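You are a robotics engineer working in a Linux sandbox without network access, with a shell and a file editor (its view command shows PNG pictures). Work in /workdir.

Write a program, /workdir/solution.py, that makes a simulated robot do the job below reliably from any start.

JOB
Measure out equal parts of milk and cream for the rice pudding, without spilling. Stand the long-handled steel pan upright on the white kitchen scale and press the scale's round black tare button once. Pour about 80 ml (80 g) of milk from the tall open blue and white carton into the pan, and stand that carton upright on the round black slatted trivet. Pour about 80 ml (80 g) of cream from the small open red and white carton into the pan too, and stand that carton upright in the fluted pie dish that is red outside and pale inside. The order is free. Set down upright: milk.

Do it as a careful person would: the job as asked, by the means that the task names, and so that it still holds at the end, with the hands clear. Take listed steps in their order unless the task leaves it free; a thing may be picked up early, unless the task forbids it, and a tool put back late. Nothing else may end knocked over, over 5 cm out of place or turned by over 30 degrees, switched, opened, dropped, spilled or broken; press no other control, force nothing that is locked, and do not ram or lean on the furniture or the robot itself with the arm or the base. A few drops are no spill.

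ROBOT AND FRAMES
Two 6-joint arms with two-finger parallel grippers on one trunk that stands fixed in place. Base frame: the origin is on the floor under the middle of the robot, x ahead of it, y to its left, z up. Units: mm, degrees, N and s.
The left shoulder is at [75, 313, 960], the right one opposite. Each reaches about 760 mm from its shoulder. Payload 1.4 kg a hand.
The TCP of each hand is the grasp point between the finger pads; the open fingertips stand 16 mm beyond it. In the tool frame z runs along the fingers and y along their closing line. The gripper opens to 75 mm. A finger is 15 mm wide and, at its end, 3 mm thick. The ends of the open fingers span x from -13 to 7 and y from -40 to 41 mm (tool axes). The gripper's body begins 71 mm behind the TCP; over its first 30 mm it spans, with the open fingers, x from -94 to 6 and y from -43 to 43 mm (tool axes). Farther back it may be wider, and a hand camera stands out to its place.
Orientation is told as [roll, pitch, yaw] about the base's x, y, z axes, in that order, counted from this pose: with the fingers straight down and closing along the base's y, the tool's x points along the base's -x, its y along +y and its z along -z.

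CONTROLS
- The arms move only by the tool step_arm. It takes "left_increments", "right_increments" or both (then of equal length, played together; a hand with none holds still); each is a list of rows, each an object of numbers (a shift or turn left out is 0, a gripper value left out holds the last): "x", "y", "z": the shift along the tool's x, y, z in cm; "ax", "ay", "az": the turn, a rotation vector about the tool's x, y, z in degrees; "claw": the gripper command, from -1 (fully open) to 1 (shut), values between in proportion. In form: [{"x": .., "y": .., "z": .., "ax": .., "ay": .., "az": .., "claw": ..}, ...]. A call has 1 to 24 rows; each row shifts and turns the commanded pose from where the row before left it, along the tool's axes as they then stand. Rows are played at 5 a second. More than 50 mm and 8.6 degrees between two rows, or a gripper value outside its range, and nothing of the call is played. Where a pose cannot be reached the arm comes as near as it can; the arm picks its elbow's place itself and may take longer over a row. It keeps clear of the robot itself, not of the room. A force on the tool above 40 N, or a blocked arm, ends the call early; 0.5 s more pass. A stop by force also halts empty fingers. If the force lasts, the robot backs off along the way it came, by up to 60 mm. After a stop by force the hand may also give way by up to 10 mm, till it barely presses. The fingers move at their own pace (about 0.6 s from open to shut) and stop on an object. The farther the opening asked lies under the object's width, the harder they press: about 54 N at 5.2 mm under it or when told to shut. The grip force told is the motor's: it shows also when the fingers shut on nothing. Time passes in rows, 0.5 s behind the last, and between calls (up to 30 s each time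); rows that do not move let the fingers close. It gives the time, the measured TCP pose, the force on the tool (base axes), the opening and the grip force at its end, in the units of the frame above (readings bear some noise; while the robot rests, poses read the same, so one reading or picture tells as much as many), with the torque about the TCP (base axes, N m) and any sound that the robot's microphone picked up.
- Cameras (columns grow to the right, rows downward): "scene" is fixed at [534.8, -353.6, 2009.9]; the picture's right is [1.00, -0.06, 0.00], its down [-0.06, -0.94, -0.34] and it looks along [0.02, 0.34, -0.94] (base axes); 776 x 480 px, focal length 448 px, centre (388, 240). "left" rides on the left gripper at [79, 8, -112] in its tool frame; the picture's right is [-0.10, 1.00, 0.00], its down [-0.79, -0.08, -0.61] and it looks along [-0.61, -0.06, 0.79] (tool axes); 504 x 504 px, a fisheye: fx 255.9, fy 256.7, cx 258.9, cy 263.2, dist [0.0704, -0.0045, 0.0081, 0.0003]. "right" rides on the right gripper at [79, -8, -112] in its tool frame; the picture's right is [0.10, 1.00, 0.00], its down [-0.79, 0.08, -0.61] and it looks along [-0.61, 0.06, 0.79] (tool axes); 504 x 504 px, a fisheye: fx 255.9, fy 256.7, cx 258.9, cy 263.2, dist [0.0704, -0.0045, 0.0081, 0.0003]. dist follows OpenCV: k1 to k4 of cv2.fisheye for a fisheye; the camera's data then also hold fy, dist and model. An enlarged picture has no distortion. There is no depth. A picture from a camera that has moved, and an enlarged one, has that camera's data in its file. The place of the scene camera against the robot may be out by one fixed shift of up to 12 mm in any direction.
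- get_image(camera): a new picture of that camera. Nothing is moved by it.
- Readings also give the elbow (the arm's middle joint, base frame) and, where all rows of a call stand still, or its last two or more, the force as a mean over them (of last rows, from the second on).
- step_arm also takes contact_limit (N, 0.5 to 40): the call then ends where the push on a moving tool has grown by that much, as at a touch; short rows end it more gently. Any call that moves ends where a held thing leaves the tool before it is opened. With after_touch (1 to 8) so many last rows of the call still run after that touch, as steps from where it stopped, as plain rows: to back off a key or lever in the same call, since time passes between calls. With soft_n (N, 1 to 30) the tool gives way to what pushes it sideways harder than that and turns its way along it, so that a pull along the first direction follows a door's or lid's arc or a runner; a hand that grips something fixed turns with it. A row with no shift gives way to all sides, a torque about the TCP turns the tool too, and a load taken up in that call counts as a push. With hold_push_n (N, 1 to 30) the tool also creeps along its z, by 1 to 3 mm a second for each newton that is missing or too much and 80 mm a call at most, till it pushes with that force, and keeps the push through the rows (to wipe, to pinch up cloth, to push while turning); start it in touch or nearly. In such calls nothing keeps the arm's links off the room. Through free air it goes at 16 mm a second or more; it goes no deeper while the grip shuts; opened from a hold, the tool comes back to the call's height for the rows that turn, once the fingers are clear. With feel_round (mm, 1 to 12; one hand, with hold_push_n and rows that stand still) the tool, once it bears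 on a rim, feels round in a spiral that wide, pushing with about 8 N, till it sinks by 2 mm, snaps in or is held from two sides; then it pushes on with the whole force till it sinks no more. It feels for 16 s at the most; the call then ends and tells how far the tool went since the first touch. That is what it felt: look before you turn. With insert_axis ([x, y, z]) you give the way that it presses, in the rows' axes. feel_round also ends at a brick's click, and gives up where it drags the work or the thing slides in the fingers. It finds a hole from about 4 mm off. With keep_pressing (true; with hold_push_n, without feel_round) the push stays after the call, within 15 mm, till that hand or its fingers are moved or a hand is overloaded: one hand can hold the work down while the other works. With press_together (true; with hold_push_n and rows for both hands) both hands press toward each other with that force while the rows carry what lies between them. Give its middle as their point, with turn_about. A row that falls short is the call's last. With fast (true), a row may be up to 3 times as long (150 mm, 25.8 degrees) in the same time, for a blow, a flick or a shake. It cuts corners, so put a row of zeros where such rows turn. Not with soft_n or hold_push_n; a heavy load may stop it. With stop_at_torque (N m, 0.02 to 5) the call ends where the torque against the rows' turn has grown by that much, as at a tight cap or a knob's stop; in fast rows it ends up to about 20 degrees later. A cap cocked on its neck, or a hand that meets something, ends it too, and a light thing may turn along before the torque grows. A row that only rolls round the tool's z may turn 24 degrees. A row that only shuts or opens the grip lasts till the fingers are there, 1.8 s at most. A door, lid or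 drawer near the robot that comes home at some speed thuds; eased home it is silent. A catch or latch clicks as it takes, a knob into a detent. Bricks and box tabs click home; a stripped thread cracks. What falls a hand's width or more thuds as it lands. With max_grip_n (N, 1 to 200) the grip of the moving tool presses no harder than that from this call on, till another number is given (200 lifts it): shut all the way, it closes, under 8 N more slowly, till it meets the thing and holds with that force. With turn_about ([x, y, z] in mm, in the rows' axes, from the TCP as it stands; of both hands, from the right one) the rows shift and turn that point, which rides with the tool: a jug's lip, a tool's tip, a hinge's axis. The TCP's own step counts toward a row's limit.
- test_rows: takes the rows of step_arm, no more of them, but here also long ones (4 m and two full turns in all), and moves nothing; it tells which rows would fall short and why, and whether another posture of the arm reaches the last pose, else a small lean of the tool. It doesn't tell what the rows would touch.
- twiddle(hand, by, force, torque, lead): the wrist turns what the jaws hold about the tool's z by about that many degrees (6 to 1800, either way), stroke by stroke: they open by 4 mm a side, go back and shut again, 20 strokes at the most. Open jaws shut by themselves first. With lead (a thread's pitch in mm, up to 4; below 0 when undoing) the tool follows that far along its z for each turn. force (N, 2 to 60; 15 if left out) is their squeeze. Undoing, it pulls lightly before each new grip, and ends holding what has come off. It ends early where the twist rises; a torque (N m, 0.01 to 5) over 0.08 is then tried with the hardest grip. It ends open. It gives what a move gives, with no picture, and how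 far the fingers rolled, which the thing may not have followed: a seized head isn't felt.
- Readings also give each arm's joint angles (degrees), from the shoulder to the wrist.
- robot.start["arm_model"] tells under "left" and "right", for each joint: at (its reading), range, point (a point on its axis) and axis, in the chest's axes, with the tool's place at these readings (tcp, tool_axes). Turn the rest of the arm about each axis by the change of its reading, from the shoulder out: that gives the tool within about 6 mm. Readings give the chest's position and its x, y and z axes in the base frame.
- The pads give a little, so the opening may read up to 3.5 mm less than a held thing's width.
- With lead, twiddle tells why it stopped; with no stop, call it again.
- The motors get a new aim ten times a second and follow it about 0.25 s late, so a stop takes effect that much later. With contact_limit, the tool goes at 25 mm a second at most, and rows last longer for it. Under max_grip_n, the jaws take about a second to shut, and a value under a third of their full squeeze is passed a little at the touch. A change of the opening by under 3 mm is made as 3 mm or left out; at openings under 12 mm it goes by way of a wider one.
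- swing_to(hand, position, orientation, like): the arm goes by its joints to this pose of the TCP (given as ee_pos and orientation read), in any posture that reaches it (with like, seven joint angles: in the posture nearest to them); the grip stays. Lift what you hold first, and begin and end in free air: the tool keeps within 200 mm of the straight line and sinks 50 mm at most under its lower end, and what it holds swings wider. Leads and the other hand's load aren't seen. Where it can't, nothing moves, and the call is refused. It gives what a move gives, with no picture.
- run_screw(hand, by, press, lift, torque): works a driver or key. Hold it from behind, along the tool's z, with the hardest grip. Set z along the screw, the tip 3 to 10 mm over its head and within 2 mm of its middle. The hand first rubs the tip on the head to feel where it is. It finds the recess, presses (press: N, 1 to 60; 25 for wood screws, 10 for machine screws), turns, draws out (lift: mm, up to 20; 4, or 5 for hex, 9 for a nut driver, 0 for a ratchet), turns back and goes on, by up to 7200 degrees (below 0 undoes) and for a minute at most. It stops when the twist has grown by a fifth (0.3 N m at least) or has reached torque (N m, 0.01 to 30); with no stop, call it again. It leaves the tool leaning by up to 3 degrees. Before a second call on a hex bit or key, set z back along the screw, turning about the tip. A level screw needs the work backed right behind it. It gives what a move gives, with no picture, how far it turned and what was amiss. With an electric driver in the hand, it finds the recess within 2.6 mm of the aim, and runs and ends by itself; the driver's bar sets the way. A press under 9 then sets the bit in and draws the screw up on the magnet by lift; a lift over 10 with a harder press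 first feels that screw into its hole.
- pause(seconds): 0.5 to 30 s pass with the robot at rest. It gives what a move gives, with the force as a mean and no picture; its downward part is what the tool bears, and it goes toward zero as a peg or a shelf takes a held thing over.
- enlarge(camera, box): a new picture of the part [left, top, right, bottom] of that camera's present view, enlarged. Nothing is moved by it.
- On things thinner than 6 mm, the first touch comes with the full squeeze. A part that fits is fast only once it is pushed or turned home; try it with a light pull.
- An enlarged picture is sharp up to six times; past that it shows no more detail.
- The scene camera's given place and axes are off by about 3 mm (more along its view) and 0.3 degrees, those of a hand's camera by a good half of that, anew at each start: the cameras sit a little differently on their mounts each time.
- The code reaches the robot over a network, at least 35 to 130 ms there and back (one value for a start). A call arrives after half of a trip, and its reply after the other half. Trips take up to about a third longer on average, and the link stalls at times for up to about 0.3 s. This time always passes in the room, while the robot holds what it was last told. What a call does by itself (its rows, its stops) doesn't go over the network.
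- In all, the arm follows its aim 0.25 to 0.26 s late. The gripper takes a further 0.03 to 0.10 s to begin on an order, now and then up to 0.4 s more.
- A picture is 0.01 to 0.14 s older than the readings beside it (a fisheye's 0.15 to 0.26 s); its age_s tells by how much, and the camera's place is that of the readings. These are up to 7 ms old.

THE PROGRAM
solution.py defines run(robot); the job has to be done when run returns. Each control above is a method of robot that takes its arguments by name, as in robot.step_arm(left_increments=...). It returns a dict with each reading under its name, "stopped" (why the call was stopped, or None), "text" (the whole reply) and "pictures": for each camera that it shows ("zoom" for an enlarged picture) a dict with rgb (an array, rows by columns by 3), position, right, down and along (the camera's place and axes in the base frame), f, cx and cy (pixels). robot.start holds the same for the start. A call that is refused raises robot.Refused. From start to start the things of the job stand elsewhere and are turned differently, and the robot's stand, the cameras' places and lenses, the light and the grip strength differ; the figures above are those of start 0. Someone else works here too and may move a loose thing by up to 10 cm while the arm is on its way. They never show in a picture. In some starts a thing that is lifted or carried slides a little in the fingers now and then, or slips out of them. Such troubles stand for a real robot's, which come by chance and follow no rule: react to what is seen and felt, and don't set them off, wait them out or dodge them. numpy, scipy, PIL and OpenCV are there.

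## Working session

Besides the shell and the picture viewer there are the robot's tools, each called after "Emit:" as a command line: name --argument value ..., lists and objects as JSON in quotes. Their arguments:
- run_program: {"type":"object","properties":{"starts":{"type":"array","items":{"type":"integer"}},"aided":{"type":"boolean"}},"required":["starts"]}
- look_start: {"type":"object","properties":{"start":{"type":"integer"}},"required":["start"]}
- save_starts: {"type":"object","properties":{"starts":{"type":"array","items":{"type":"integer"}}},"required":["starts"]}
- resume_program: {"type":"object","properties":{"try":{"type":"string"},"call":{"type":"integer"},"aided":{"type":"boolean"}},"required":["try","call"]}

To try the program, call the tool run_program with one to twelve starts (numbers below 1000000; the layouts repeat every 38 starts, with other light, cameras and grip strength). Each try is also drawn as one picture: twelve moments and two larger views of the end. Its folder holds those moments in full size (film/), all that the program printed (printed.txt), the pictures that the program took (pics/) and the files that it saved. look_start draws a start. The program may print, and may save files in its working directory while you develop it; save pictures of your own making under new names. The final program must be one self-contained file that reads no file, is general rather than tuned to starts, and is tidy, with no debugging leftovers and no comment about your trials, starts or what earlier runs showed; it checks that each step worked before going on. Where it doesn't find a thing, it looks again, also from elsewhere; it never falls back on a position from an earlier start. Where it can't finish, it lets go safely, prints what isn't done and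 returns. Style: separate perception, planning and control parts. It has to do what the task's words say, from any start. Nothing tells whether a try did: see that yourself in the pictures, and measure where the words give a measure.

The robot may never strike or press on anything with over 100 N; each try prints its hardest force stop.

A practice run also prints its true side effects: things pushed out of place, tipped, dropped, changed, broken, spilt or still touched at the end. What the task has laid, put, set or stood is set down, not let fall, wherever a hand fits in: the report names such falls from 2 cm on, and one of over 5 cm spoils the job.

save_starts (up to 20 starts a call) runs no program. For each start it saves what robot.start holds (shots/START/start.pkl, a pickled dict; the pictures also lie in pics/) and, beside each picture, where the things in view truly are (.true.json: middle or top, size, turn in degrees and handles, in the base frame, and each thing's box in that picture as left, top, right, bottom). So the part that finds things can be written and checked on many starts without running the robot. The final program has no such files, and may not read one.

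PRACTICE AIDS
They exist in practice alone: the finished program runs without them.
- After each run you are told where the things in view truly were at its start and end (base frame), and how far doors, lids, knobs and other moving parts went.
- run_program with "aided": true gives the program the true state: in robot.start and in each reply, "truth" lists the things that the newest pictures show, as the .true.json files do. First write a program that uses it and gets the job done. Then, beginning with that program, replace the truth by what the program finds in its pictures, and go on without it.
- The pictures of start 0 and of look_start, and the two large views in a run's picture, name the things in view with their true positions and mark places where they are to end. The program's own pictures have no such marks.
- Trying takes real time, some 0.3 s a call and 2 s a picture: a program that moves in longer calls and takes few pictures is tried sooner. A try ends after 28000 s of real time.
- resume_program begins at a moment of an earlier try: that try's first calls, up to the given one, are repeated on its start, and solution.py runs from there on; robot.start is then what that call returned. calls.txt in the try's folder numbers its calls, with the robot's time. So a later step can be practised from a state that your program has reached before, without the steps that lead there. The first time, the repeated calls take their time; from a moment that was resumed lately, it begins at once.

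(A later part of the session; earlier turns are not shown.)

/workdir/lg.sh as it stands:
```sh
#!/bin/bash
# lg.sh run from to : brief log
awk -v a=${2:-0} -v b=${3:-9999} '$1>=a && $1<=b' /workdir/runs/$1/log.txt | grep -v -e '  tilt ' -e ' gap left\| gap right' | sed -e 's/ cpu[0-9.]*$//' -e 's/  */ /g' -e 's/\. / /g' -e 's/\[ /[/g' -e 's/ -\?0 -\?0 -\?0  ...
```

Emit:
run_program --starts '[114,152,115,117,123,125,127,131,141,150,108,102]' --aided false

```text
start 114: the program ran to its end; ended at 504 s after 492 calls; force stops 0; side effects: none; picture: runs/028_start114/film.png
truly, at the start (base frame, mm): milk pan middle [495.0, 330.0, 949.0], turned 83.0 degrees; kitchen scale pan top [588.0, -20.0, 918.0], turned -90.0 degrees; kitchen scale tare button middle [484.0, -75.0, 919.0], slid to -0.0 (shut 0.0, open 2.0); milk carton middle [633.0, 146.0, 1016.0], turned -35.0 degrees; trivet middle [616.0, 331.0, 909.0], turned -90.0 degrees; heavy cream carton middle [537.0, -383.0, 966.0], turned 95.0 degrees; pie dish middle [739.0, -264.0, 922.0], turned -93.0 degrees; lid middle [450.0, 650.0, 905.0], turned -90.0 degrees; lid middle [450.0, 750.0, 905.0], turned -90.0 degrees; dish cupboard drawer middle [596.0, -276.0, 779.0], slid to -0.0 (shut 0.0, open 465.0); salt shaker middle [666.0, 606.0, 935.0], turned -90.0 degrees; cinnamon sugar jar middle [694.0, 470.0, 981.0], turned -90.0 degrees; kitchen scale middle [570.0, -20.0, 909.0], turned -90.0 degrees; left pantry cupboard door middle [401.0, 648.0, 510.0], turned to 0.0 degrees (shut 0.0, open 108.0); slow cooker dial middle [703.0, 350.0, 943.0], turned to 0.0 degrees (shut 0.0, open 180.0); mixing bowl middle [711.0, 726.0, 974.0], turned -90.0 degrees
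truly, at the end (base frame, mm): milk pan middle [662.0, -25.0, 967.0], turned -2.0 degrees; kitchen scale pan top [588.0, -20.0, 918.0], turned -90.0 degrees; kitchen scale tare button middle [484.0, -75.0, 919.0], slid to -0.0 (shut 0.0, open 2.0); milk carton middle [628.0, 338.0, 1034.0], turned -23.0 degrees; trivet middle [621.0, 332.0, 909.0], turned -89.0 degrees; heavy cream carton middle [709.0, -248.0, 973.0], turned 66.0 degrees; pie dish middle [739.0, -264.0, 922.0], turned -93.0 degrees
truly, parts that move: kitchen scale tare button slides from 0 (shut) to 2 (open) mm: -0 at the start, -0 to 2 on the way, -0 at the end; dish cupboard drawer slides from 0 (shut) to 465 (open) mm: -0 at the start, -0 to -0 on the way, -0 at the end; left pantry cupboard door turns from 0 (shut) to 108 (open) degrees: 0 at the start, 0 to 0 on the way, 0 at the end; slow cooker dial turns from 0 (shut) to 180 (open) degrees: 0 at the start, 0 to 0 on the way, 0 at the end
Done: 81 g of milk and 79 g of cream are in the pan.

start 152: the program ran to its end; ended at 563 s after 529 calls; force stops 0; side effects: none; picture: runs/028_start152/film.png
truly, at the start (base frame, mm): milk pan middle [488.0, 326.0, 949.0], turned 90.0 degrees; kitchen scale pan top [588.0, -20.0, 918.0], turned -90.0 degrees; kitchen scale tare button middle [484.0, -75.0, 919.0], slid to -0.0 (shut 0.0, open 2.0); milk carton middle [633.0, 146.0, 1016.0], turned -35.0 degrees; trivet middle [616.0, 330.0, 909.0], turned -90.0 degrees; heavy cream carton middle [537.0, -383.0, 966.0], turned 95.0 degrees; pie dish middle [739.0, -264.0, 922.0], turned -93.0 degrees; lid middle [450.0, 650.0, 905.0], turned -90.0 degrees; lid middle [450.0, 750.0, 905.0], turned -90.0 degrees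; dish cupboard drawer middle [596.0, -276.0, 779.0], slid to -0.0 (shut 0.0, open 465.0); salt shaker middle [666.0, 606.0, 935.0], turned -90.0 degrees; cinnamon sugar jar middle [694.0, 470.0, 981.0], turned -90.0 degrees; kitchen scale middle [570.0, -20.0, 909.0], turned -90.0 degrees; left pantry cupboard door middle [401.0, 648.0, 510.0], turned to 0.0 degrees (shut 0.0, open 108.0); slow cooker dial middle [703.0, 350.0, 943.0], turned to 0.0 degrees (shut 0.0, open 180.0); mixing bowl middle [711.0, 726.0, 974.0], turned -90.0 degrees
truly, at the end (base frame, mm): milk pan middle [653.0, 3.0, 967.0], turned 23.0 degrees; kitchen scale pan top [588.0, -20.0, 918.0], turned -90.0 degrees; kitchen scale tare button middle [484.0, -75.0, 919.0], slid to -0.0 (shut 0.0, open 2.0); milk carton middle [622.0, 340.0, 1034.0], turned -34.0 degrees; trivet middle [616.0, 330.0, 909.0], turned -90.0 degrees; heavy cream carton middle [710.0, -270.0, 973.0], turned 106.0 degrees; pie dish middle [739.0, -264.0, 922.0], turned -93.0 degrees
truly, parts that move: kitchen scale tare button slides from 0 (shut) to 2 (open) mm: -0 at the start, -0 to 2 on the way, -0 at the end; dish cupboard drawer slides from 0 (shut) to 465 (open) mm: -0 at the start, -0 to -0 on the way, -0 at the end; left pantry cupboard door turns from 0 (shut) to 108 (open) degrees: 0 at the start, 0 to 0 on the way, 0 at the end; slow cooker dial turns from 0 (shut) to 180 (open) degrees: 0 at the start, 0 to 0 on the way, 0 at the end
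Done: 80 g of milk and 81 g of cream are in the pan.

start 115: the program ran to its end; ended at 650 s after 577 calls; force stops 0; side effects: none; picture: runs/028_start115/film.png
truly, at the start (base frame, mm): milk pan middle [483.0, 325.0, 949.0], turned 90.0 degrees; kitchen scale pan top [588.0, -20.0, 918.0], turned -90.0 degrees; kitchen scale tare button middle [484.0, -75.0, 919.0], slid to -0.0 (shut 0.0, open 2.0); milk carton middle [615.0, 172.0, 1016.0], turned 162.0 degrees; trivet middle [615.0, 330.0, 909.0], turned -90.0 degrees; heavy cream carton middle [436.0, -201.0, 966.0], turned 108.0 degrees; pie dish middle [696.0, -294.0, 922.0], turned -103.0 degrees; lid middle [450.0, 750.0, 905.0], turned -90.0 degrees; dish cupboard drawer middle [596.0, -276.0, 779.0], slid to -0.0 (shut 0.0, open 465.0); kitchen scale middle [570.0, -20.0, 909.0], turned -90.0 degrees; left pantry cupboard door middle [401.0, 648.0, 510.0], turned to 0.0 degrees (shut 0.0, open 108.0); cinnamon sugar jar middle [694.0, 470.0, 981.0], turned -90.0 degrees; mixing bowl middle [711.0, 726.0, 974.0], turned -90.0 degrees; mesh strainer middle [670.0, 759.0, 1018.0], turned -38.0 degrees
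truly, at the end (base frame, mm): milk pan middle [662.0, -26.0, 967.0], turned 0.0 degrees; kitchen scale tare button middle [484.0, -75.0, 919.0], slid to -0.0 (shut 0.0, open 2.0); milk carton middle [620.0, 340.0, 1034.0], turned -176.0 degrees; trivet middle [616.0, 330.0, 909.0], turned -90.0 degrees; heavy cream carton middle [670.0, -278.0, 973.0], turned 54.0 degrees; pie dish middle [696.0, -294.0, 922.0], turned -103.0 degrees
truly, parts that move: kitchen scale tare button slides from 0 (shut) to 2 (open) mm: -0 at the start, -0 to 2 on the way, -0 at the end; dish cupboard drawer slides from 0 (shut) to 465 (open) mm: -0 at the start, -0 to -0 on the way, -0 at the end; left pantry cupboard door turns from 0 (shut) to 108 (open) degrees: 0 at the start, 0 to 0 on the way, 0 at the end; slow cooker dial turns from 0 (shut) to 180 (open) degrees: 0 at the start, 0 to 0 on the way, 0 at the end
Done: 81 g of milk and 81 g of cream are in the pan.

start 117: the program ran to its end; ended at 490 s after 484 calls; force stops 0; side effects: none; picture: runs/028_start117/film.png
truly, at the start (base frame, mm): milk pan middle [433.0, 275.0, 949.0], turned 90.0 degrees; kitchen scale pan top [538.0, -70.0, 918.0], turned -90.0 degrees; kitchen scale tare button middle [434.0, -125.0, 919.0], slid to -0.0 (shut 0.0, open 2.0); milk carton middle [573.0, 73.0, 1016.0], turned -71.0 degrees; trivet middle [565.0, 280.0, 909.0], turned -90.0 degrees; heavy cream carton middle [392.0, -242.0, 966.0], turned 20.0 degrees; pie dish middle [690.0, -330.0, 922.0], turned 172.0 degrees; lid middle [400.0, 600.0, 905.0], turned -90.0 degrees; slow cooker dial middle [653.0, 300.0, 943.0], turned to 0.0 degrees (shut 0.0, open 180.0); cinnamon sugar jar middle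 [644.0, 420.0, 981.0], turned -90.0 degrees; salt shaker middle [616.0, 556.0, 935.0], turned -90.0 degrees; dish cupboard drawer middle [546.0, -326.0, 779.0], slid to -0.0 (shut 0.0, open 465.0); lid middle [400.0, 700.0, 905.0], turned -90.0 degrees; kitchen scale middle [520.0, -70.0, 909.0], turned -90.0 degrees; wooden spoon middle [752.0, 360.0, 1042.0], turned -5.0 degrees
truly, at the end (base frame, mm): milk pan middle [615.0, -73.0, 967.0], turned 1.0 degrees; kitchen scale pan top [538.0, -70.0, 918.0], turned -90.0 degrees; kitchen scale tare button middle [434.0, -125.0, 919.0], slid to -0.0 (shut 0.0, open 2.0); milk carton middle [574.0, 287.0, 1034.0], turned -91.0 degrees; trivet middle [566.0, 281.0, 909.0], turned -90.0 degrees; heavy cream carton middle [697.0, -330.0, 973.0], turned -3.0 degrees; pie dish middle [690.0, -330.0, 922.0], turned 172.0 degrees; kitchen scale middle [520.0, -70.0, 909.0], turned -90.0 degrees; slow cooker dial middle [653.0, 300.0, 943.0], turned to 0.0 degrees (shut 0.0, open 180.0); cinnamon sugar jar middle [644.0, 420.0, 981.0], turned -90.0 degrees; lid middle [400.0, 600.0, 905.0], turned -90.0 degrees
truly, parts that move: kitchen scale tare button slides from 0 (shut) to 2 (open) mm: -0 at the start, -0 to 2 on the way, -0 at the end; slow cooker dial turns from 0 (shut) to 180 (open) degrees: 0 at the start, 0 to 0 on the way, 0 at the end; dish cupboard drawer slides from 0 (shut) to 465 (open) mm: -0 at the start, -0 to -0 on the way, -0 at the end
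Done: 81 g of milk and 79 g of cream are in the pan.

start 123: the program ran to its end; ended at 532 s after 518 calls; force stops 0; side effects: none; picture: runs/028_start123/film.png
truly, at the start (base frame, mm): milk pan middle [483.0, 325.0, 949.0], turned 90.0 degrees; kitchen scale pan top [588.0, -20.0, 918.0], turned -90.0 degrees; kitchen scale tare button middle [484.0, -75.0, 919.0], slid to -0.0 (shut 0.0, open 2.0); milk carton middle [646.0, 140.0, 1016.0], turned -172.0 degrees; trivet middle [615.0, 330.0, 909.0], turned -90.0 degrees; heavy cream carton middle [472.0, -341.0, 966.0], turned -95.0 degrees; pie dish middle [746.0, -279.0, 922.0], turned 84.0 degrees; lid middle [450.0, 750.0, 905.0], turned -90.0 degrees; dish cupboard drawer middle [596.0, -276.0, 779.0], slid to -0.0 (shut 0.0, open 465.0); salt shaker middle [666.0, 606.0, 935.0], turned -90.0 degrees; kitchen scale middle [570.0, -20.0, 909.0], turned -90.0 degrees; cinnamon sugar jar middle [694.0, 470.0, 981.0], turned -90.0 degrees; left pantry cupboard door middle [401.0, 648.0, 510.0], turned to 0.0 degrees (shut 0.0, open 108.0); slow cooker dial middle [703.0, 350.0, 943.0], turned to 0.0 degrees (shut 0.0, open 180.0); mixing bowl middle [711.0, 726.0, 974.0], turned -90.0 degrees; mesh strainer middle [670.0, 759.0, 1018.0], turned -38.0 degrees
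truly, at the end (base frame, mm): milk pan middle [665.0, -27.0, 967.0], turned -3.0 degrees; kitchen scale tare button middle [484.0, -75.0, 919.0], slid to -0.0 (shut 0.0, open 2.0); milk carton middle [622.0, 333.0, 1034.0], turned -147.0 degrees; trivet middle [615.0, 330.0, 909.0], turned -90.0 degrees; heavy cream carton middle [714.0, -274.0, 973.0], turned -101.0 degrees; pie dish middle [746.0, -279.0, 922.0], turned 84.0 degrees
truly, parts that move: kitchen scale tare button slides from 0 (shut) to 2 (open) mm: -0 at the start, -0 to 2 on the way, -0 at the end; dish cupboard drawer slides from 0 (shut) to 465 (open) mm: -0 at the start, -0 to -0 on the way, -0 at the end; left pantry cupboard door turns from 0 (shut) to 108 (open) degrees: 0 at the start, 0 to 0 on the way, 0 at the end; slow cooker dial turns from 0 (shut) to 180 (open) degrees: 0 at the start, 0 to 0 on the way, 0 at the end
Done: 79 g of milk and 80 g of cream are in the pan.

start 125: the program ran to its end; ended at 540 s after 480 calls; force stops 0; side effects: none; picture: runs/028_start125/film.png
truly, at the start (base frame, mm): milk pan middle [483.0, 225.0, 949.0], turned 90.0 degrees; kitchen scale pan top [588.0, -120.0, 918.0], turned -90.0 degrees; kitchen scale tare button middle [484.0, -175.0, 919.0], slid to -0.0 (shut 0.0, open 2.0); milk carton middle [622.0, 78.0, 1016.0], turned -119.0 degrees; trivet middle [615.0, 230.0, 909.0], turned -90.0 degrees; heavy cream carton middle [464.0, -336.0, 966.0], turned 75.0 degrees; pie dish middle [737.0, -377.0, 922.0], turned -86.0 degrees; lid middle [450.0, 550.0, 905.0], turned -90.0 degrees; kitchen scale middle [570.0, -120.0, 909.0], turned -90.0 degrees; dish cupboard drawer middle [596.0, -376.0,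 779.0], slid to -0.0 (shut 0.0, open 465.0); lid middle [450.0, 650.0, 905.0], turned -90.0 degrees; cinnamon sugar jar middle [694.0, 370.0, 981.0], turned -90.0 degrees; slow cooker dial middle [703.0, 250.0, 943.0], turned to 0.0 degrees (shut 0.0, open 180.0); salt shaker middle [666.0, 506.0, 935.0], turned -90.0 degrees; right pantry cupboard door middle [401.0, 98.0, 510.0], turned to 0.0 degrees (shut 0.0, open 108.0)
truly, at the end (base frame, mm): milk pan middle [666.0, -117.0, 967.0], turned 7.0 degrees; kitchen scale tare button middle [484.0, -175.0, 919.0], slid to -0.0 (shut 0.0, open 2.0); milk carton middle [636.0, 232.0, 1034.0], turned -100.0 degrees; trivet middle [615.0, 230.0, 909.0], turned -90.0 degrees; heavy cream carton middle [707.0, -369.0, 973.0], turned 83.0 degrees; pie dish middle [737.0, -377.0, 922.0], turned -86.0 degrees; kitchen scale middle [570.0, -120.0, 909.0], turned -90.0 degrees; lid middle [450.0, 550.0, 905.0], turned -90.0 degrees
truly, parts that move: kitchen scale tare button slides from 0 (shut) to 2 (open) mm: -0 at the start, -0 to 2 on the way, -0 at the end; dish cupboard drawer slides from 0 (shut) to 465 (open) mm: -0 at the start, -0 to -0 on the way, -0 at the end; slow cooker dial turns from 0 (shut) to 180 (open) degrees: 0 at the start, 0 to 0 on the way, 0 at the end; right pantry cupboard door turns from 0 (shut) to 108 (open) degrees: 0 at the start, 0 to 0 on the way, 0 at the end
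Done: 79 g of milk and 80 g of cream are in the pan.

start 127: the program ran to its end; ended at 500 s after 479 calls; force stops 0; side effects: none; picture: runs/028_start127/film.png
truly, at the start (base frame, mm): milk pan middle [483.0, 325.0, 949.0], turned 90.0 degrees; kitchen scale pan top [588.0, -20.0, 918.0], turned -90.0 degrees; kitchen scale tare button middle [484.0, -75.0, 919.0], slid to -0.0 (shut 0.0, open 2.0); milk carton middle [625.0, 137.0, 1016.0], turned -66.0 degrees; trivet middle [615.0, 330.0, 909.0], turned -90.0 degrees; heavy cream carton middle [526.0, -268.0, 966.0], turned -119.0 degrees; pie dish middle [735.0, -296.0, 922.0], turned -95.0 degrees; lid middle [450.0, 750.0, 905.0], turned -90.0 degrees; dish cupboard drawer middle [596.0, -276.0, 779.0], slid to -0.0 (shut 0.0, open 465.0); salt shaker middle [666.0, 606.0, 935.0], turned -90.0 degrees; kitchen scale middle [570.0, -20.0, 909.0], turned -90.0 degrees; cinnamon sugar jar middle [694.0, 470.0, 981.0], turned -90.0 degrees; left pantry cupboard door middle [401.0, 648.0, 510.0], turned to 0.0 degrees (shut 0.0, open 108.0); slow cooker dial middle [703.0, 350.0, 943.0], turned to 0.0 degrees (shut 0.0, open 180.0); mixing bowl middle [711.0, 726.0, 974.0], turned -90.0 degrees; mesh strainer middle [670.0, 759.0, 1018.0], turned -38.0 degrees
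truly, at the end (base frame, mm): milk pan middle [662.0, -22.0, 967.0], turned 1.0 degrees; kitchen scale pan top [588.0, -20.0, 918.0], turned -90.0 degrees; kitchen scale tare button middle [484.0, -75.0, 919.0], slid to -0.0 (shut 0.0, open 2.0); milk carton middle [621.0, 349.0, 1034.0], turned -58.0 degrees; trivet middle [615.0, 330.0, 909.0], turned -90.0 degrees; heavy cream carton middle [711.0, -281.0, 973.0], turned 156.0 degrees; pie dish middle [735.0, -296.0, 922.0], turned -95.0 degrees
truly, parts that move: kitchen scale tare button slides from 0 (shut) to 2 (open) mm: -0 at the start, -0 to 2 on the way, -0 at the end; dish cupboard drawer slides from 0 (shut) to 465 (open) mm: -0 at the start, -0 to -0 on the way, -0 at the end; left pantry cupboard door turns from 0 (shut) to 108 (open) degrees: 0 at the start, 0 to 0 on the way, 0 at the end; slow cooker dial turns from 0 (shut) to 180 (open) degrees: 0 at the start, 0 to 0 on the way, 0 at the end
Done: 82 g of milk and 81 g of cream are in the pan.

start 131: the program ran to its end; ended at 672 s after 606 calls; force stops 0; side effects: none; picture: runs/028_start131/film.png
truly, at the start (base frame, mm): milk pan middle [483.0, 325.0, 949.0], turned 90.0 degrees; kitchen scale tare button middle [484.0, -75.0, 919.0], slid to -0.0 (shut 0.0, open 2.0); milk carton middle [613.0, 120.0, 1016.0], turned 0.0 degrees; trivet middle [615.0, 330.0, 909.0], turned -90.0 degrees; heavy cream carton middle [390.0, -205.0, 966.0], turned 139.0 degrees; pie dish middle [750.0, -292.0, 922.0], turned -175.0 degrees; lid middle [450.0, 650.0, 905.0], turned -90.0 degrees; lid middle [450.0, 750.0, 905.0], turned -90.0 degrees; dish cupboard drawer middle [596.0, -276.0, 779.0], slid to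 -0.0 (shut 0.0, open 465.0); salt shaker middle [666.0, 606.0, 935.0], turned -90.0 degrees; cinnamon sugar jar middle [694.0, 470.0, 981.0], turned -90.0 degrees; left pantry cupboard door middle [401.0, 648.0, 510.0], turned to 0.0 degrees (shut 0.0, open 108.0); slow cooker dial middle [703.0, 350.0, 943.0], turned to 0.0 degrees (shut 0.0, open 180.0); kitchen scale middle [570.0, -20.0, 909.0], turned -90.0 degrees; mixing bowl middle [711.0, 726.0, 974.0], turned -90.0 degrees; mesh strainer middle [670.0, 759.0, 1018.0], turned -38.0 degrees
truly, at the end (base frame, mm): milk pan middle [664.0, -24.0, 967.0], turned 0.0 degrees; kitchen scale tare button middle [484.0, -75.0, 919.0], slid to -0.0 (shut 0.0, open 2.0); milk carton middle [629.0, 333.0, 1034.0], turned -98.0 degrees; trivet middle [615.0, 330.0, 909.0], turned -90.0 degrees; heavy cream carton middle [725.0, -278.0, 973.0], turned 67.0 degrees; pie dish middle [750.0, -292.0, 922.0], turned -175.0 degrees
truly, parts that move: kitchen scale tare button slides from 0 (shut) to 2 (open) mm: -0 at the start, -0 to 2 on the way, -0 at the end; dish cupboard drawer slides from 0 (shut) to 465 (open) mm: -0 at the start, -0 to -0 on the way, -0 at the end; left pantry cupboard door turns from 0 (shut) to 108 (open) degrees: 0 at the start, 0 to 0 on the way, 0 at the end; slow cooker dial turns from 0 (shut) to 180 (open) degrees: 0 at the start, 0 to 0 on the way, 0 at the end
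Done: 82 g of milk and 80 g of cream are in the pan.

start 141: the program ran to its end; ended at 528 s after 498 calls; force stops 0; side effects: none; picture: runs/028_start141/film.png
truly, at the start (base frame, mm): milk pan middle [362.0, 325.0, 949.0], turned 90.0 degrees; kitchen scale pan top [538.0, -20.0, 918.0], turned -90.0 degrees; kitchen scale tare button middle [434.0, -75.0, 919.0], slid to -0.0 (shut 0.0, open 2.0); milk carton middle [499.0, 179.0, 1016.0], turned -171.0 degrees; trivet middle [565.0, 330.0, 909.0], turned -90.0 degrees; heavy cream carton middle [413.0, -225.0, 966.0], turned -26.0 degrees; pie dish middle [637.0, -312.0, 922.0], turned 0.0 degrees; slow cooker dial middle [653.0, 350.0, 943.0], turned to 0.0 degrees (shut 0.0, open 180.0); cinnamon sugar jar middle [644.0, 470.0, 981.0], turned -90.0 degrees; lid middle [400.0, 650.0, 905.0], turned -90.0 degrees; kitchen scale middle [520.0, -20.0, 909.0], turned -90.0 degrees; dish cupboard drawer middle [546.0, -276.0, 779.0], slid to -0.0 (shut 0.0, open 465.0); salt shaker middle [616.0, 606.0, 935.0], turned -90.0 degrees
truly, at the end (base frame, mm): milk pan middle [615.0, -23.0, 967.0], turned -1.0 degrees; kitchen scale pan top [538.0, -20.0, 918.0], turned -90.0 degrees; kitchen scale tare button middle [434.0, -75.0, 919.0], slid to -0.0 (shut 0.0, open 2.0); milk carton middle [573.0, 336.0, 1034.0], turned 173.0 degrees; trivet middle [565.0, 330.0, 909.0], turned -90.0 degrees; heavy cream carton middle [613.0, -291.0, 973.0], turned -39.0 degrees; pie dish middle [637.0, -312.0, 922.0], turned 0.0 degrees; kitchen scale middle [520.0, -20.0, 909.0], turned -90.0 degrees; slow cooker dial middle [653.0, 350.0, 943.0], turned to 0.0 degrees (shut 0.0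, open 180.0)
truly, parts that move: kitchen scale tare button slides from 0 (shut) to 2 (open) mm: -0 at the start, -0 to 2 on the way, -0 at the end; slow cooker dial turns from 0 (shut) to 180 (open) degrees: 0 at the start, 0 to 0 on the way, 0 at the end; dish cupboard drawer slides from 0 (shut) to 465 (open) mm: -0 at the start, -0 to -0 on the way, -0 at the end; right pantry cupboard door turns from 0 (shut) to 108 (open) degrees: 0 at the start, 0 to 0 on the way, 0 at the end
Done: 80 g of milk and 81 g of cream are in the pan.

start 150: the program ran to its end; ended at 592 s after 571 calls; force stops 0; side effects: none; picture: runs/028_start150/film.png
truly, at the start (base frame, mm): milk pan middle [433.0, 325.0, 949.0], turned 90.0 degrees; kitchen scale pan top [538.0, -20.0, 918.0], turned -90.0 degrees; kitchen scale tare button middle [434.0, -75.0, 919.0], slid to -0.0 (shut 0.0, open 2.0); milk carton middle [595.0, 164.0, 1016.0], turned -168.0 degrees; trivet middle [565.0, 330.0, 909.0], turned -90.0 degrees; heavy cream carton middle [336.0, -190.0, 966.0], turned 14.0 degrees; pie dish middle [693.0, -297.0, 922.0], turned -178.0 degrees; lid middle [400.0, 650.0, 905.0], turned -90.0 degrees; lid middle [400.0, 750.0, 905.0], turned -90.0 degrees; salt shaker middle [616.0, 606.0, 935.0], turned -90.0 degrees; cinnamon sugar jar middle [644.0, 470.0, 981.0], turned -90.0 degrees; slow cooker dial middle [653.0, 350.0, 943.0], turned to 0.0 degrees (shut 0.0, open 180.0); dish cupboard drawer middle [546.0, -276.0, 779.0], slid to -0.0 (shut 0.0, open 465.0)
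truly, at the end (base frame, mm): milk pan middle [614.0, -22.0, 967.0], turned 0.0 degrees; kitchen scale tare button middle [434.0, -75.0, 919.0], slid to -0.0 (shut 0.0, open 2.0); milk carton middle [568.0, 339.0, 1034.0], turned 148.0 degrees; trivet middle [565.0, 330.0, 909.0], turned -90.0 degrees; heavy cream carton middle [664.0, -278.0, 973.0], turned -38.0 degrees; pie dish middle [693.0, -297.0, 922.0], turned -178.0 degrees; kitchen scale middle [520.0, -20.0, 909.0], turned -90.0 degrees; slow cooker dial middle [653.0, 350.0, 943.0], turned to 0.0 degrees (shut 0.0, open 180.0)
truly, parts that move: kitchen scale tare button slides from 0 (shut) to 2 (open) mm: -0 at the start, -0 to 2 on the way, -0 at the end; slow cooker dial turns from 0 (shut) to 180 (open) degrees: 0 at the start, 0 to 0 on the way, 0 at the end; dish cupboard drawer slides from 0 (shut) to 465 (open) mm: -0 at the start, -0 to -0 on the way, -0 at the end
Done: 81 g of milk and 80 g of cream are in the pan.

start 108: the program ran to its end; ended at 492 s after 469 calls; force stops 0; side effects: none; picture: runs/028_start108/film.png
truly, at the start (base frame, mm): milk pan middle [483.0, 325.0, 949.0], turned 90.0 degrees; kitchen scale pan top [588.0, -20.0, 918.0], turned -90.0 degrees; kitchen scale tare button middle [484.0, -75.0, 919.0], slid to -0.0 (shut 0.0, open 2.0); milk carton middle [627.0, 179.0, 1016.0], turned -22.0 degrees; trivet middle [615.0, 330.0, 909.0], turned -90.0 degrees; heavy cream carton middle [502.0, -276.0, 966.0], turned 54.0 degrees; pie dish middle [717.0, -291.0, 922.0], turned -89.0 degrees; lid middle [450.0, 650.0, 905.0], turned -90.0 degrees; lid middle [450.0, 750.0, 905.0], turned -90.0 degrees; dish cupboard drawer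 middle [596.0, -276.0, 779.0], slid to -0.0 (shut 0.0, open 465.0); salt shaker middle [666.0, 606.0, 935.0], turned -90.0 degrees; kitchen scale middle [570.0, -20.0, 909.0], turned -90.0 degrees; cinnamon sugar jar middle [694.0, 470.0, 981.0], turned -90.0 degrees; left pantry cupboard door middle [401.0, 648.0, 510.0], turned to 0.0 degrees (shut 0.0, open 108.0); slow cooker dial middle [703.0, 350.0, 943.0], turned to 0.0 degrees (shut 0.0, open 180.0); mixing bowl middle [711.0, 726.0, 974.0], turned -90.0 degrees
truly, at the end (base frame, mm): milk pan middle [664.0, -23.0, 967.0], turned 1.0 degrees; kitchen scale pan top [588.0, -20.0, 918.0], turned -90.0 degrees; kitchen scale tare button middle [484.0, -75.0, 919.0], slid to -0.0 (shut 0.0, open 2.0); milk carton middle [615.0, 332.0, 1034.0], turned -10.0 degrees; trivet middle [615.0, 330.0, 909.0], turned -90.0 degrees; heavy cream carton middle [688.0, -298.0, 973.0], turned 103.0 degrees; pie dish middle [717.0, -291.0, 922.0], turned -89.0 degrees; kitchen scale middle [570.0, -20.0, 909.0], turned -90.0 degrees
truly, parts that move: kitchen scale tare button slides from 0 (shut) to 2 (open) mm: -0 at the start, -0 to 2 on the way, -0 at the end; dish cupboard drawer slides from 0 (shut) to 465 (open) mm: -0 at the start, -0 to -0 on the way, -0 at the end; left pantry cupboard door turns from 0 (shut) to 108 (open) degrees: 0 at the start, 0 to 0 on the way, 0 at the end; slow cooker dial turns from 0 (shut) to 180 (open) degrees: 0 at the start, 0 to 0 on the way, 0 at the end
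Done: 80 g of milk and 79 g of cream are in the pan.

start 102: the program ran to its end; ended at 524 s after 495 calls; force stops 0; side effects: none; picture: runs/028_start102/film.png
truly, at the start (base frame, mm): milk pan middle [484.0, 375.0, 949.0], turned 90.0 degrees; kitchen scale pan top [588.0, 30.0, 918.0], turned -90.0 degrees; kitchen scale tare button middle [484.0, -25.0, 919.0], slid to -0.0 (shut 0.0, open 2.0); milk carton middle [644.0, 196.0, 1016.0], turned -20.0 degrees; trivet middle [615.0, 380.0, 909.0], turned -90.0 degrees; heavy cream carton middle [384.0, -138.0, 966.0], turned 78.0 degrees; pie dish middle [740.0, -243.0, 922.0], turned 93.0 degrees; lid middle [450.0, 700.0, 905.0], turned -90.0 degrees; lid middle [450.0, 800.0, 905.0], turned -90.0 degrees; dish cupboard drawer middle [596.0, -226.0, 779.0], slid to -0.0 (shut 0.0, open 465.0); salt shaker middle [666.0, 656.0, 935.0], turned -90.0 degrees; cinnamon sugar jar middle [694.0, 520.0, 981.0], turned -90.0 degrees; left pantry cupboard door middle [401.0, 698.0, 510.0], turned to 0.0 degrees (shut 0.0, open 108.0); kitchen scale middle [570.0, 30.0, 909.0], turned -90.0 degrees
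truly, at the end (base frame, mm): milk pan middle [661.0, 16.0, 967.0], turned -9.0 degrees; kitchen scale pan top [588.0, 30.0, 918.0], turned -90.0 degrees; kitchen scale tare button middle [484.0, -25.0, 919.0], slid to -0.0 (shut 0.0, open 2.0); milk carton middle [629.0, 392.0, 1034.0], turned -15.0 degrees; trivet middle [618.0, 381.0, 909.0], turned -89.0 degrees; heavy cream carton middle [707.0, -246.0, 973.0], turned 95.0 degrees; pie dish middle [740.0, -243.0, 922.0], turned 93.0 degrees; kitchen scale middle [570.0, 30.0, 909.0], turned -90.0 degrees
truly, parts that move: kitchen scale tare button slides from 0 (shut) to 2 (open) mm: -0 at the start, -0 to 2 on the way, -0 at the end; dish cupboard drawer slides from 0 (shut) to 465 (open) mm: -0 at the start, -0 to -0 on the way, -0 at the end; left pantry cupboard door turns from 0 (shut) to 108 (open) degrees: 0 at the start, 0 to 0 on the way, 0 at the end; slow cooker dial turns from 0 (shut) to 180 (open) degrees: 0 at the start, 0 to 0 on the way, 0 at the end
Done: 80 g of milk and 80 g of cream are in the pan.
```

```bash
cd /workdir; grep '!!!\|STOPPED\|NEED\|SOUND\|TEXT' runs/028_start*/log.txt | cut -c6-200; grep -h END runs/028*/log.txt
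```

```text
028_start102/log.txt:127 172.1 SOUND heard: click
028_start102/log.txt:482 510.1   NEED cream
028_start108/log.txt:118 164.0 SOUND heard: click
028_start114/log.txt:122 167.2 SOUND heard: click
028_start114/log.txt:479 489.7   NEED cream
028_start115/log.txt:118 167.5 SOUND heard: click
028_start115/log.txt:171 236.8 !!! Lost milk
028_start115/log.txt:226 304.7 !!! Lost milk
028_start117/log.txt:124 161.9 SOUND heard: click
028_start123/log.txt:125 164.9 SOUND heard: click
028_start123/log.txt:340 361.4 STOPPED stopped in row 8 (right hand): the held thing left the tool; the commanded pose is now the measured one time: 361.4
028_start123/log.txt:341 362.2 !!! Lost cream
028_start123/log.txt:505 518.8   NEED cream
028_start125/log.txt:122 173.1 SOUND heard: click
028_start125/log.txt:307 352.6 !!! Lost milk
028_start127/log.txt: 74 108.2 !!! Setback the pan has slid in the fingers
028_start127/log.txt:126 171.5 SOUND heard: click
028_start131/log.txt:123 167.1 SOUND heard: click
028_start131/log.txt:308 339.9 !!! Lost milk
028_start131/log.txt:345 392.3 !!! Lost milk
028_start131/log.txt:352 398.4 !!! Lost milk
028_start131/log.txt:534 579.6 !!! Setback the scale's display cannot be read
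028_start131/log.txt:593 659.4   NEED cream
028_start141/log.txt:119 164.2 SOUND heard: click
028_start141/log.txt:292 314.1   NEED trivet
028_start141/log.txt:297 318.2 !!! Lost trivet
028_start150/log.txt:122 160.3 SOUND heard: click
028_start150/log.txt:562 585.3   NEED cream
028_start152/log.txt:133 179.4 SOUND heard: click
028_start152/log.txt:357 394.7 !!! Lost cream
495 523.4 END cpu 87 {'milk': 80, 'cream': 80}
469 491.6 END cpu 83 {'milk': 80, 'cream': 79}
492 503.5 END cpu 86 {'milk': 81, 'cream': 79}
577 649.4 END cpu 93 {'milk': 81, 'cream': 81}
484 489.4 END cpu 79 {'milk': 81, 'cream': 79}
518 532.3 END cpu 87 {'milk': 79, 'cream': 80}
480 539.5 END cpu 83 {'milk': 79, 'cream': 80}
479 499.4 END cpu 83 {'milk': 82, 'cream': 81}
606 671.8 END cpu 100 {'milk': 82, 'cream': 80}
498 528.0 END cpu 82 {'milk': 80, 'cream': 81}
571 591.6 END cpu 97 {'milk': 81, 'cream': 80}
529 563.0 END cpu 95 {'milk': 80, 'cream': 81}
```

View /workdir/runs/028_start131/film.png

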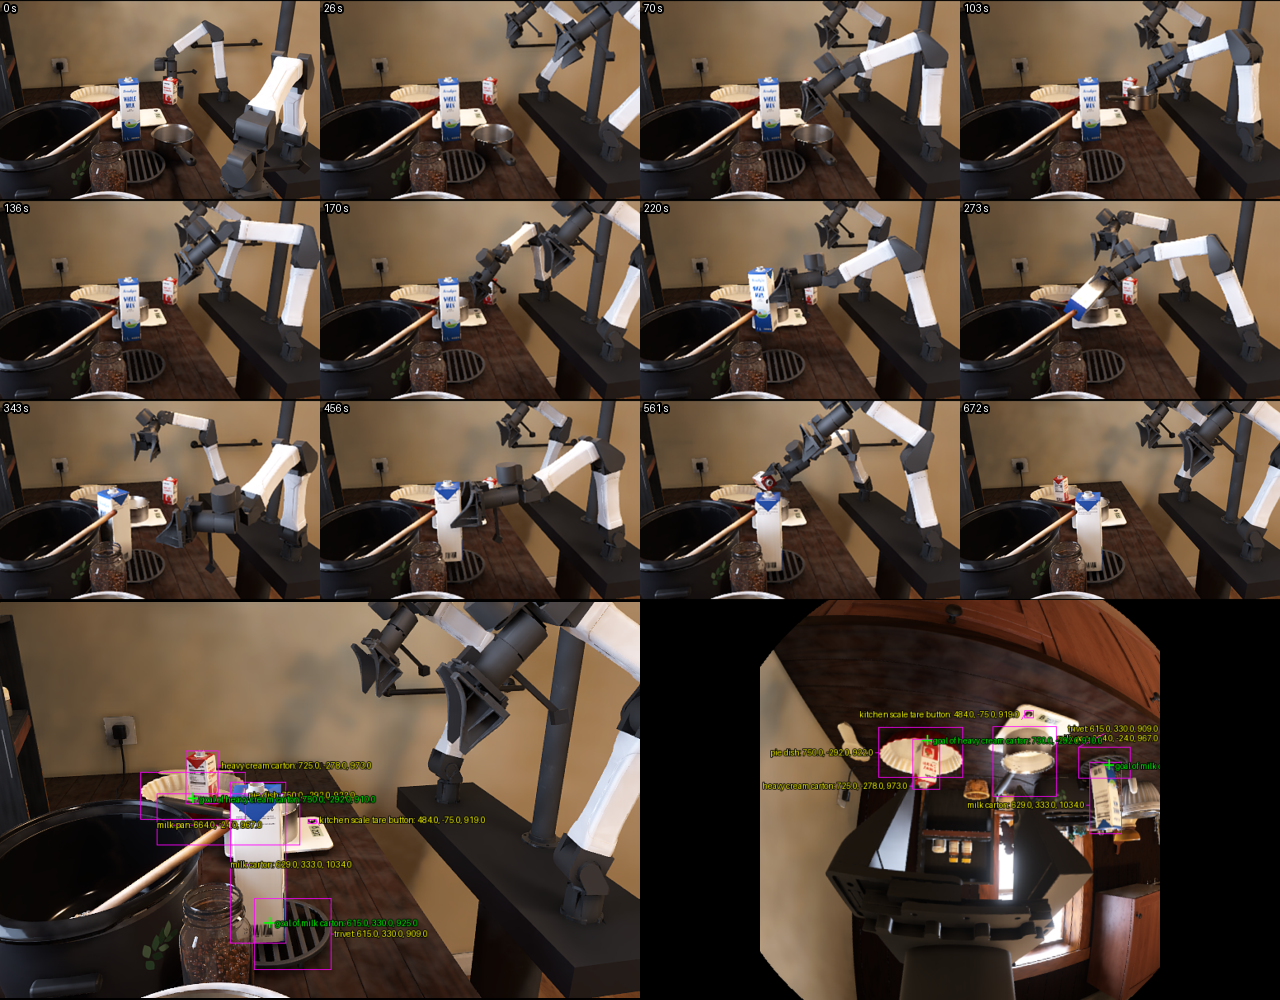

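```bash
cd /workdir && W=215 ./lg.sh 028_start131 268 420 | grep -v 'weigh\| go left'
```

```text
282 308.0 trim left off [0.6 1.6 1.2] bias [0.2 -0.1 0.4 0.2 0.4 0.1] F2.1
285 309.1 look PRI 0:0 dis 29:70/73/74 mil 91:21/58 cre 0:0 sca 92:98 pan 158:113 tri 18:111 held[594 128 953|-35 l0.2] F2.1 gap63.2
285 309.1 LEAVE milk trivet [606 340 918|-33 l0.3]
285 309.1 route left (575 141 1074|-36 8 0) (587 353 1071|-33 8 0)
289 315.2 look PRI 0:100 dis 32:65/66/55/59/31/0 cre 0:0 sca 116:101 pan 173:96 tri 45:101 Dtri[-2.8 -3.8 0.1 -0 0 0.1] held[609 342 952|-33 l0.3] F2.1 gap63.2
292 319.7 trim left off [0.1 -0 -1.2] bias [0.2 -0.1 0.8 0.2 0.4 0.1] F2.2
295 320.8 look PRI 0:100 dis 40:73/80/81/54/42/30/39 cre 0:0 sca 118:103 pan 168:96 tri 45:103 Dmil[-5.5 -0.3 -1 -0.5 0.7 -0 ] Dtri[-2.1 -2.5 0 -0 0 0.1] held[599 340 935|-33 l1.3] F2.2 gap62.9
298 327.0 bear left off [-0.4 -0 -4 ] F-0.3
308 339.9 !!! Lost milk
308 339.9 look dis 39:72/80/73 mil 144:36/62/107/76 cre 0:0 sca 137:103 pan 173:98 tri 85:111 dis 39:77/81/77 mil 144:36/62/105/78 cre 0:0 sca 137:103 pan 173:99 tri 87:112 Dmil[65.1 -1.2 0 -0 0 -21.1] Dtri[-0.5 2 0
308 339.9 FIND milk
311 342.7 look dis 39:77/78/78 mil 157:103 cre 0:0 sca 138:103 pan 173:101 tri 87:111 
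311 342.7 route left (517 387 1046|-33 7 0) (575 355 1067|-36 42 -0)
316 351.2 look dis 46:81 mil 138:114 cre 0:0 sca 157:101 pan 193:109 tri 86:104 
316 351.2 route left (575 356 1067|-36 42 0) (559 318 1067|-12 42 -0)
320 355.6 look dis 49:86 mil 135:107 cre 0:0 sca 125:107 pan 183:107 tri 86:111 
320 355.6 found mil 200:54/77/101/107/107
320 355.6 TAKE milk
320 355.6 grip 0.4 left (-4 0 115|0 6 0)
320 355.6 PARK right
320 355.6 route right (513 -158 1135|59 30 -0) (289 -255 1174|13 51 2)
324 363.2 look dis 72:114 mil 119:102 cre 58:111 sca 101:102 pan 141:94 tri 87:118 Dr[1.9 0.9 0.3]
324 363.2 route left (558 318 1066|-12 42 0) (571 234 1044|37 6 0)
328 370.1 look dis 53:114 mil 130:98 cre 58:110 sca 70:95 pan 71:103 tri 64:80/78/75/53 
331 375.1 trim left off [-1.5 1.7 -4.5] bias [0.2 -0.1 0.5 -0.4 0.4 0.1] F0.0
334 376.2 look dis 53:114 mil 115:95 cre 58:114 sca 70:93 pan 71:98 tri 52:108 Dmil[1.7 1.2 0 0 -0 -0.3]
337 379.8 trim left off [0.8 -1.9 3.2] bias [0.3 -0.1 -0.2 -0.1 0.4 0.3] F0.0
340 380.9 look dis 53:114 mil 117:92 cre 58:107 sca 70:95 pan 71:102 tri 47:95 
345 392.3 !!! Lost milk
345 392.3 FIND milk
352 398.4 !!! Lost milk
352 398.4 look dis 54:114 mil 130:44/39/93 cre 58:109 sca 71:96 pan 71:101 tri 51:101 dis 53:114 mil 130:49/39/88 cre 58:111 sca 71:94 pan 71:107 tri 50:102 Dmil[-37.4 5.6 -0 -0.1 -0 -6.9]
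352 398.4 FIND milk
355 400.8 look dis 53:114 mil 98:86 cre 58:111 sca 71:94 pan 71:107 tri 53:93 
355 400.8 route left (571 235 1045|36 6 0) (505 254 1131|-13 25 0) (544 338 1067|-36 42 -0)
359 407.5 look dis 86:113 mil 143:109 cre 58:111 sca 95:95 pan 151:97 tri 42:123 Dmil[-1.3 0.2 -0 0 0 -2.3]
363 412.6 look dis 73:112 mil 136:110 cre 75:104 sca 140:96 pan 147:104 tri 85:108 
363 412.6 route left (544 338 1068|-36 42 0) (525 280 1067|0 42 0)
367 417.6 look dis 67:114 mil 133:101 cre 58:111 sca 102:101 pan 140:96 tri 92:113 Dtri[3.4 0.5 -0 -0 0 -0.1]
367 417.6 found mil 241:101/46/104/102/47
367 417.6 TAKE milk
367 417.6 grip 0.4 left (-4 0 115|0 6 0)
367 417.6 PARK right
367 417.6 route left (525 281 1066|0 42 0) (528 230 1044|28 6 0)
371 426.6 look dis 54:114 mil 135:86 cre 58:109 sca 70:97 pan 71:105 tri 63:75/66/91/48 Dtri[-2.3 -0.2 -0 0.1 -0.4 -0.4]
374 431.6 trim left off [0.6 -1.4 -0.2] bias [0.3 -0.1 -0.2 -0.1 0.5 0.1] F0.0
377 432.6 look dis 54:114 mil 121:96 cre 58:107 sca 70:95 pan 71:108 tri 49:96 
379 435.4 trim left off [-0 -0.9 -0.7] bias [0.3 -0.1 0 -0.6 0.5 -0.2] F0.0
382 436.5 look dis 54:114 mil 121:93 cre 58:111 sca 69:96 pan 71:104 tri 50:87 
389 445.5 bear left off [1.1 0.7 3 ] F1.2
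393 450.7 trim left off [0.7 -1.3 4.3] bias [0.5 -0.4 -0.1 -0.5 0.8 -0.2] F0.9
396 451.8 look PRI 0:100 dis 54:114 cre 58:110 sca 69:98 pan 71:100 tri 24:106 held[620 278 965|29 l0.2] F0.9 gap69.4
396 451.8 LEAVE milk trivet [602 337 918|4 l0.0]
396 451.8 route left (617 278 1078|29 6 0) (599 336 1066|4 6 0)
400 456.9 look PRI 0:100 dis 54:114 cre 58:106 sca 69:96 pan 71:110 tri 29:107 held[602 337 949|4 l0.3] F0.9 gap69.4
403 460.8 trim left off [0.2 -0.7 2.3] bias [0.3 -0.6 0 -0.5 0.5 -0.1] F0.9
406 461.9 look PRI 0:100 dis 54:114 cre 58:108 sca 69:99 pan 71:109 tri 34:119 Dtri[0.4 2.7 -0.1] held[602 335 942|4 l0.2] F0.9 gap69.4
409 467.3 bear left off [0.9 -0.6 4.5] F-0.3
415 474.4 look dis 54:114 mil 144:63/96/98 cre 58:108 sca 69:92 pan 87:96 tri 66:81 Dmil[9.6 -2.3 -0.1 0 0 -12.8] Dtri[0.5 -2.2 0.1]
415 474.4 PARK left
415 474.4 route left (519 333 1042|4 5 -0) (286 265 1176|-7 52 3)
419 481.4 look dis 74:114 mil 135:106 cre 58:109 sca 105:100 pan 158:100 tri 84:78/86/83 Dtri[3.7 0.2 0]
```

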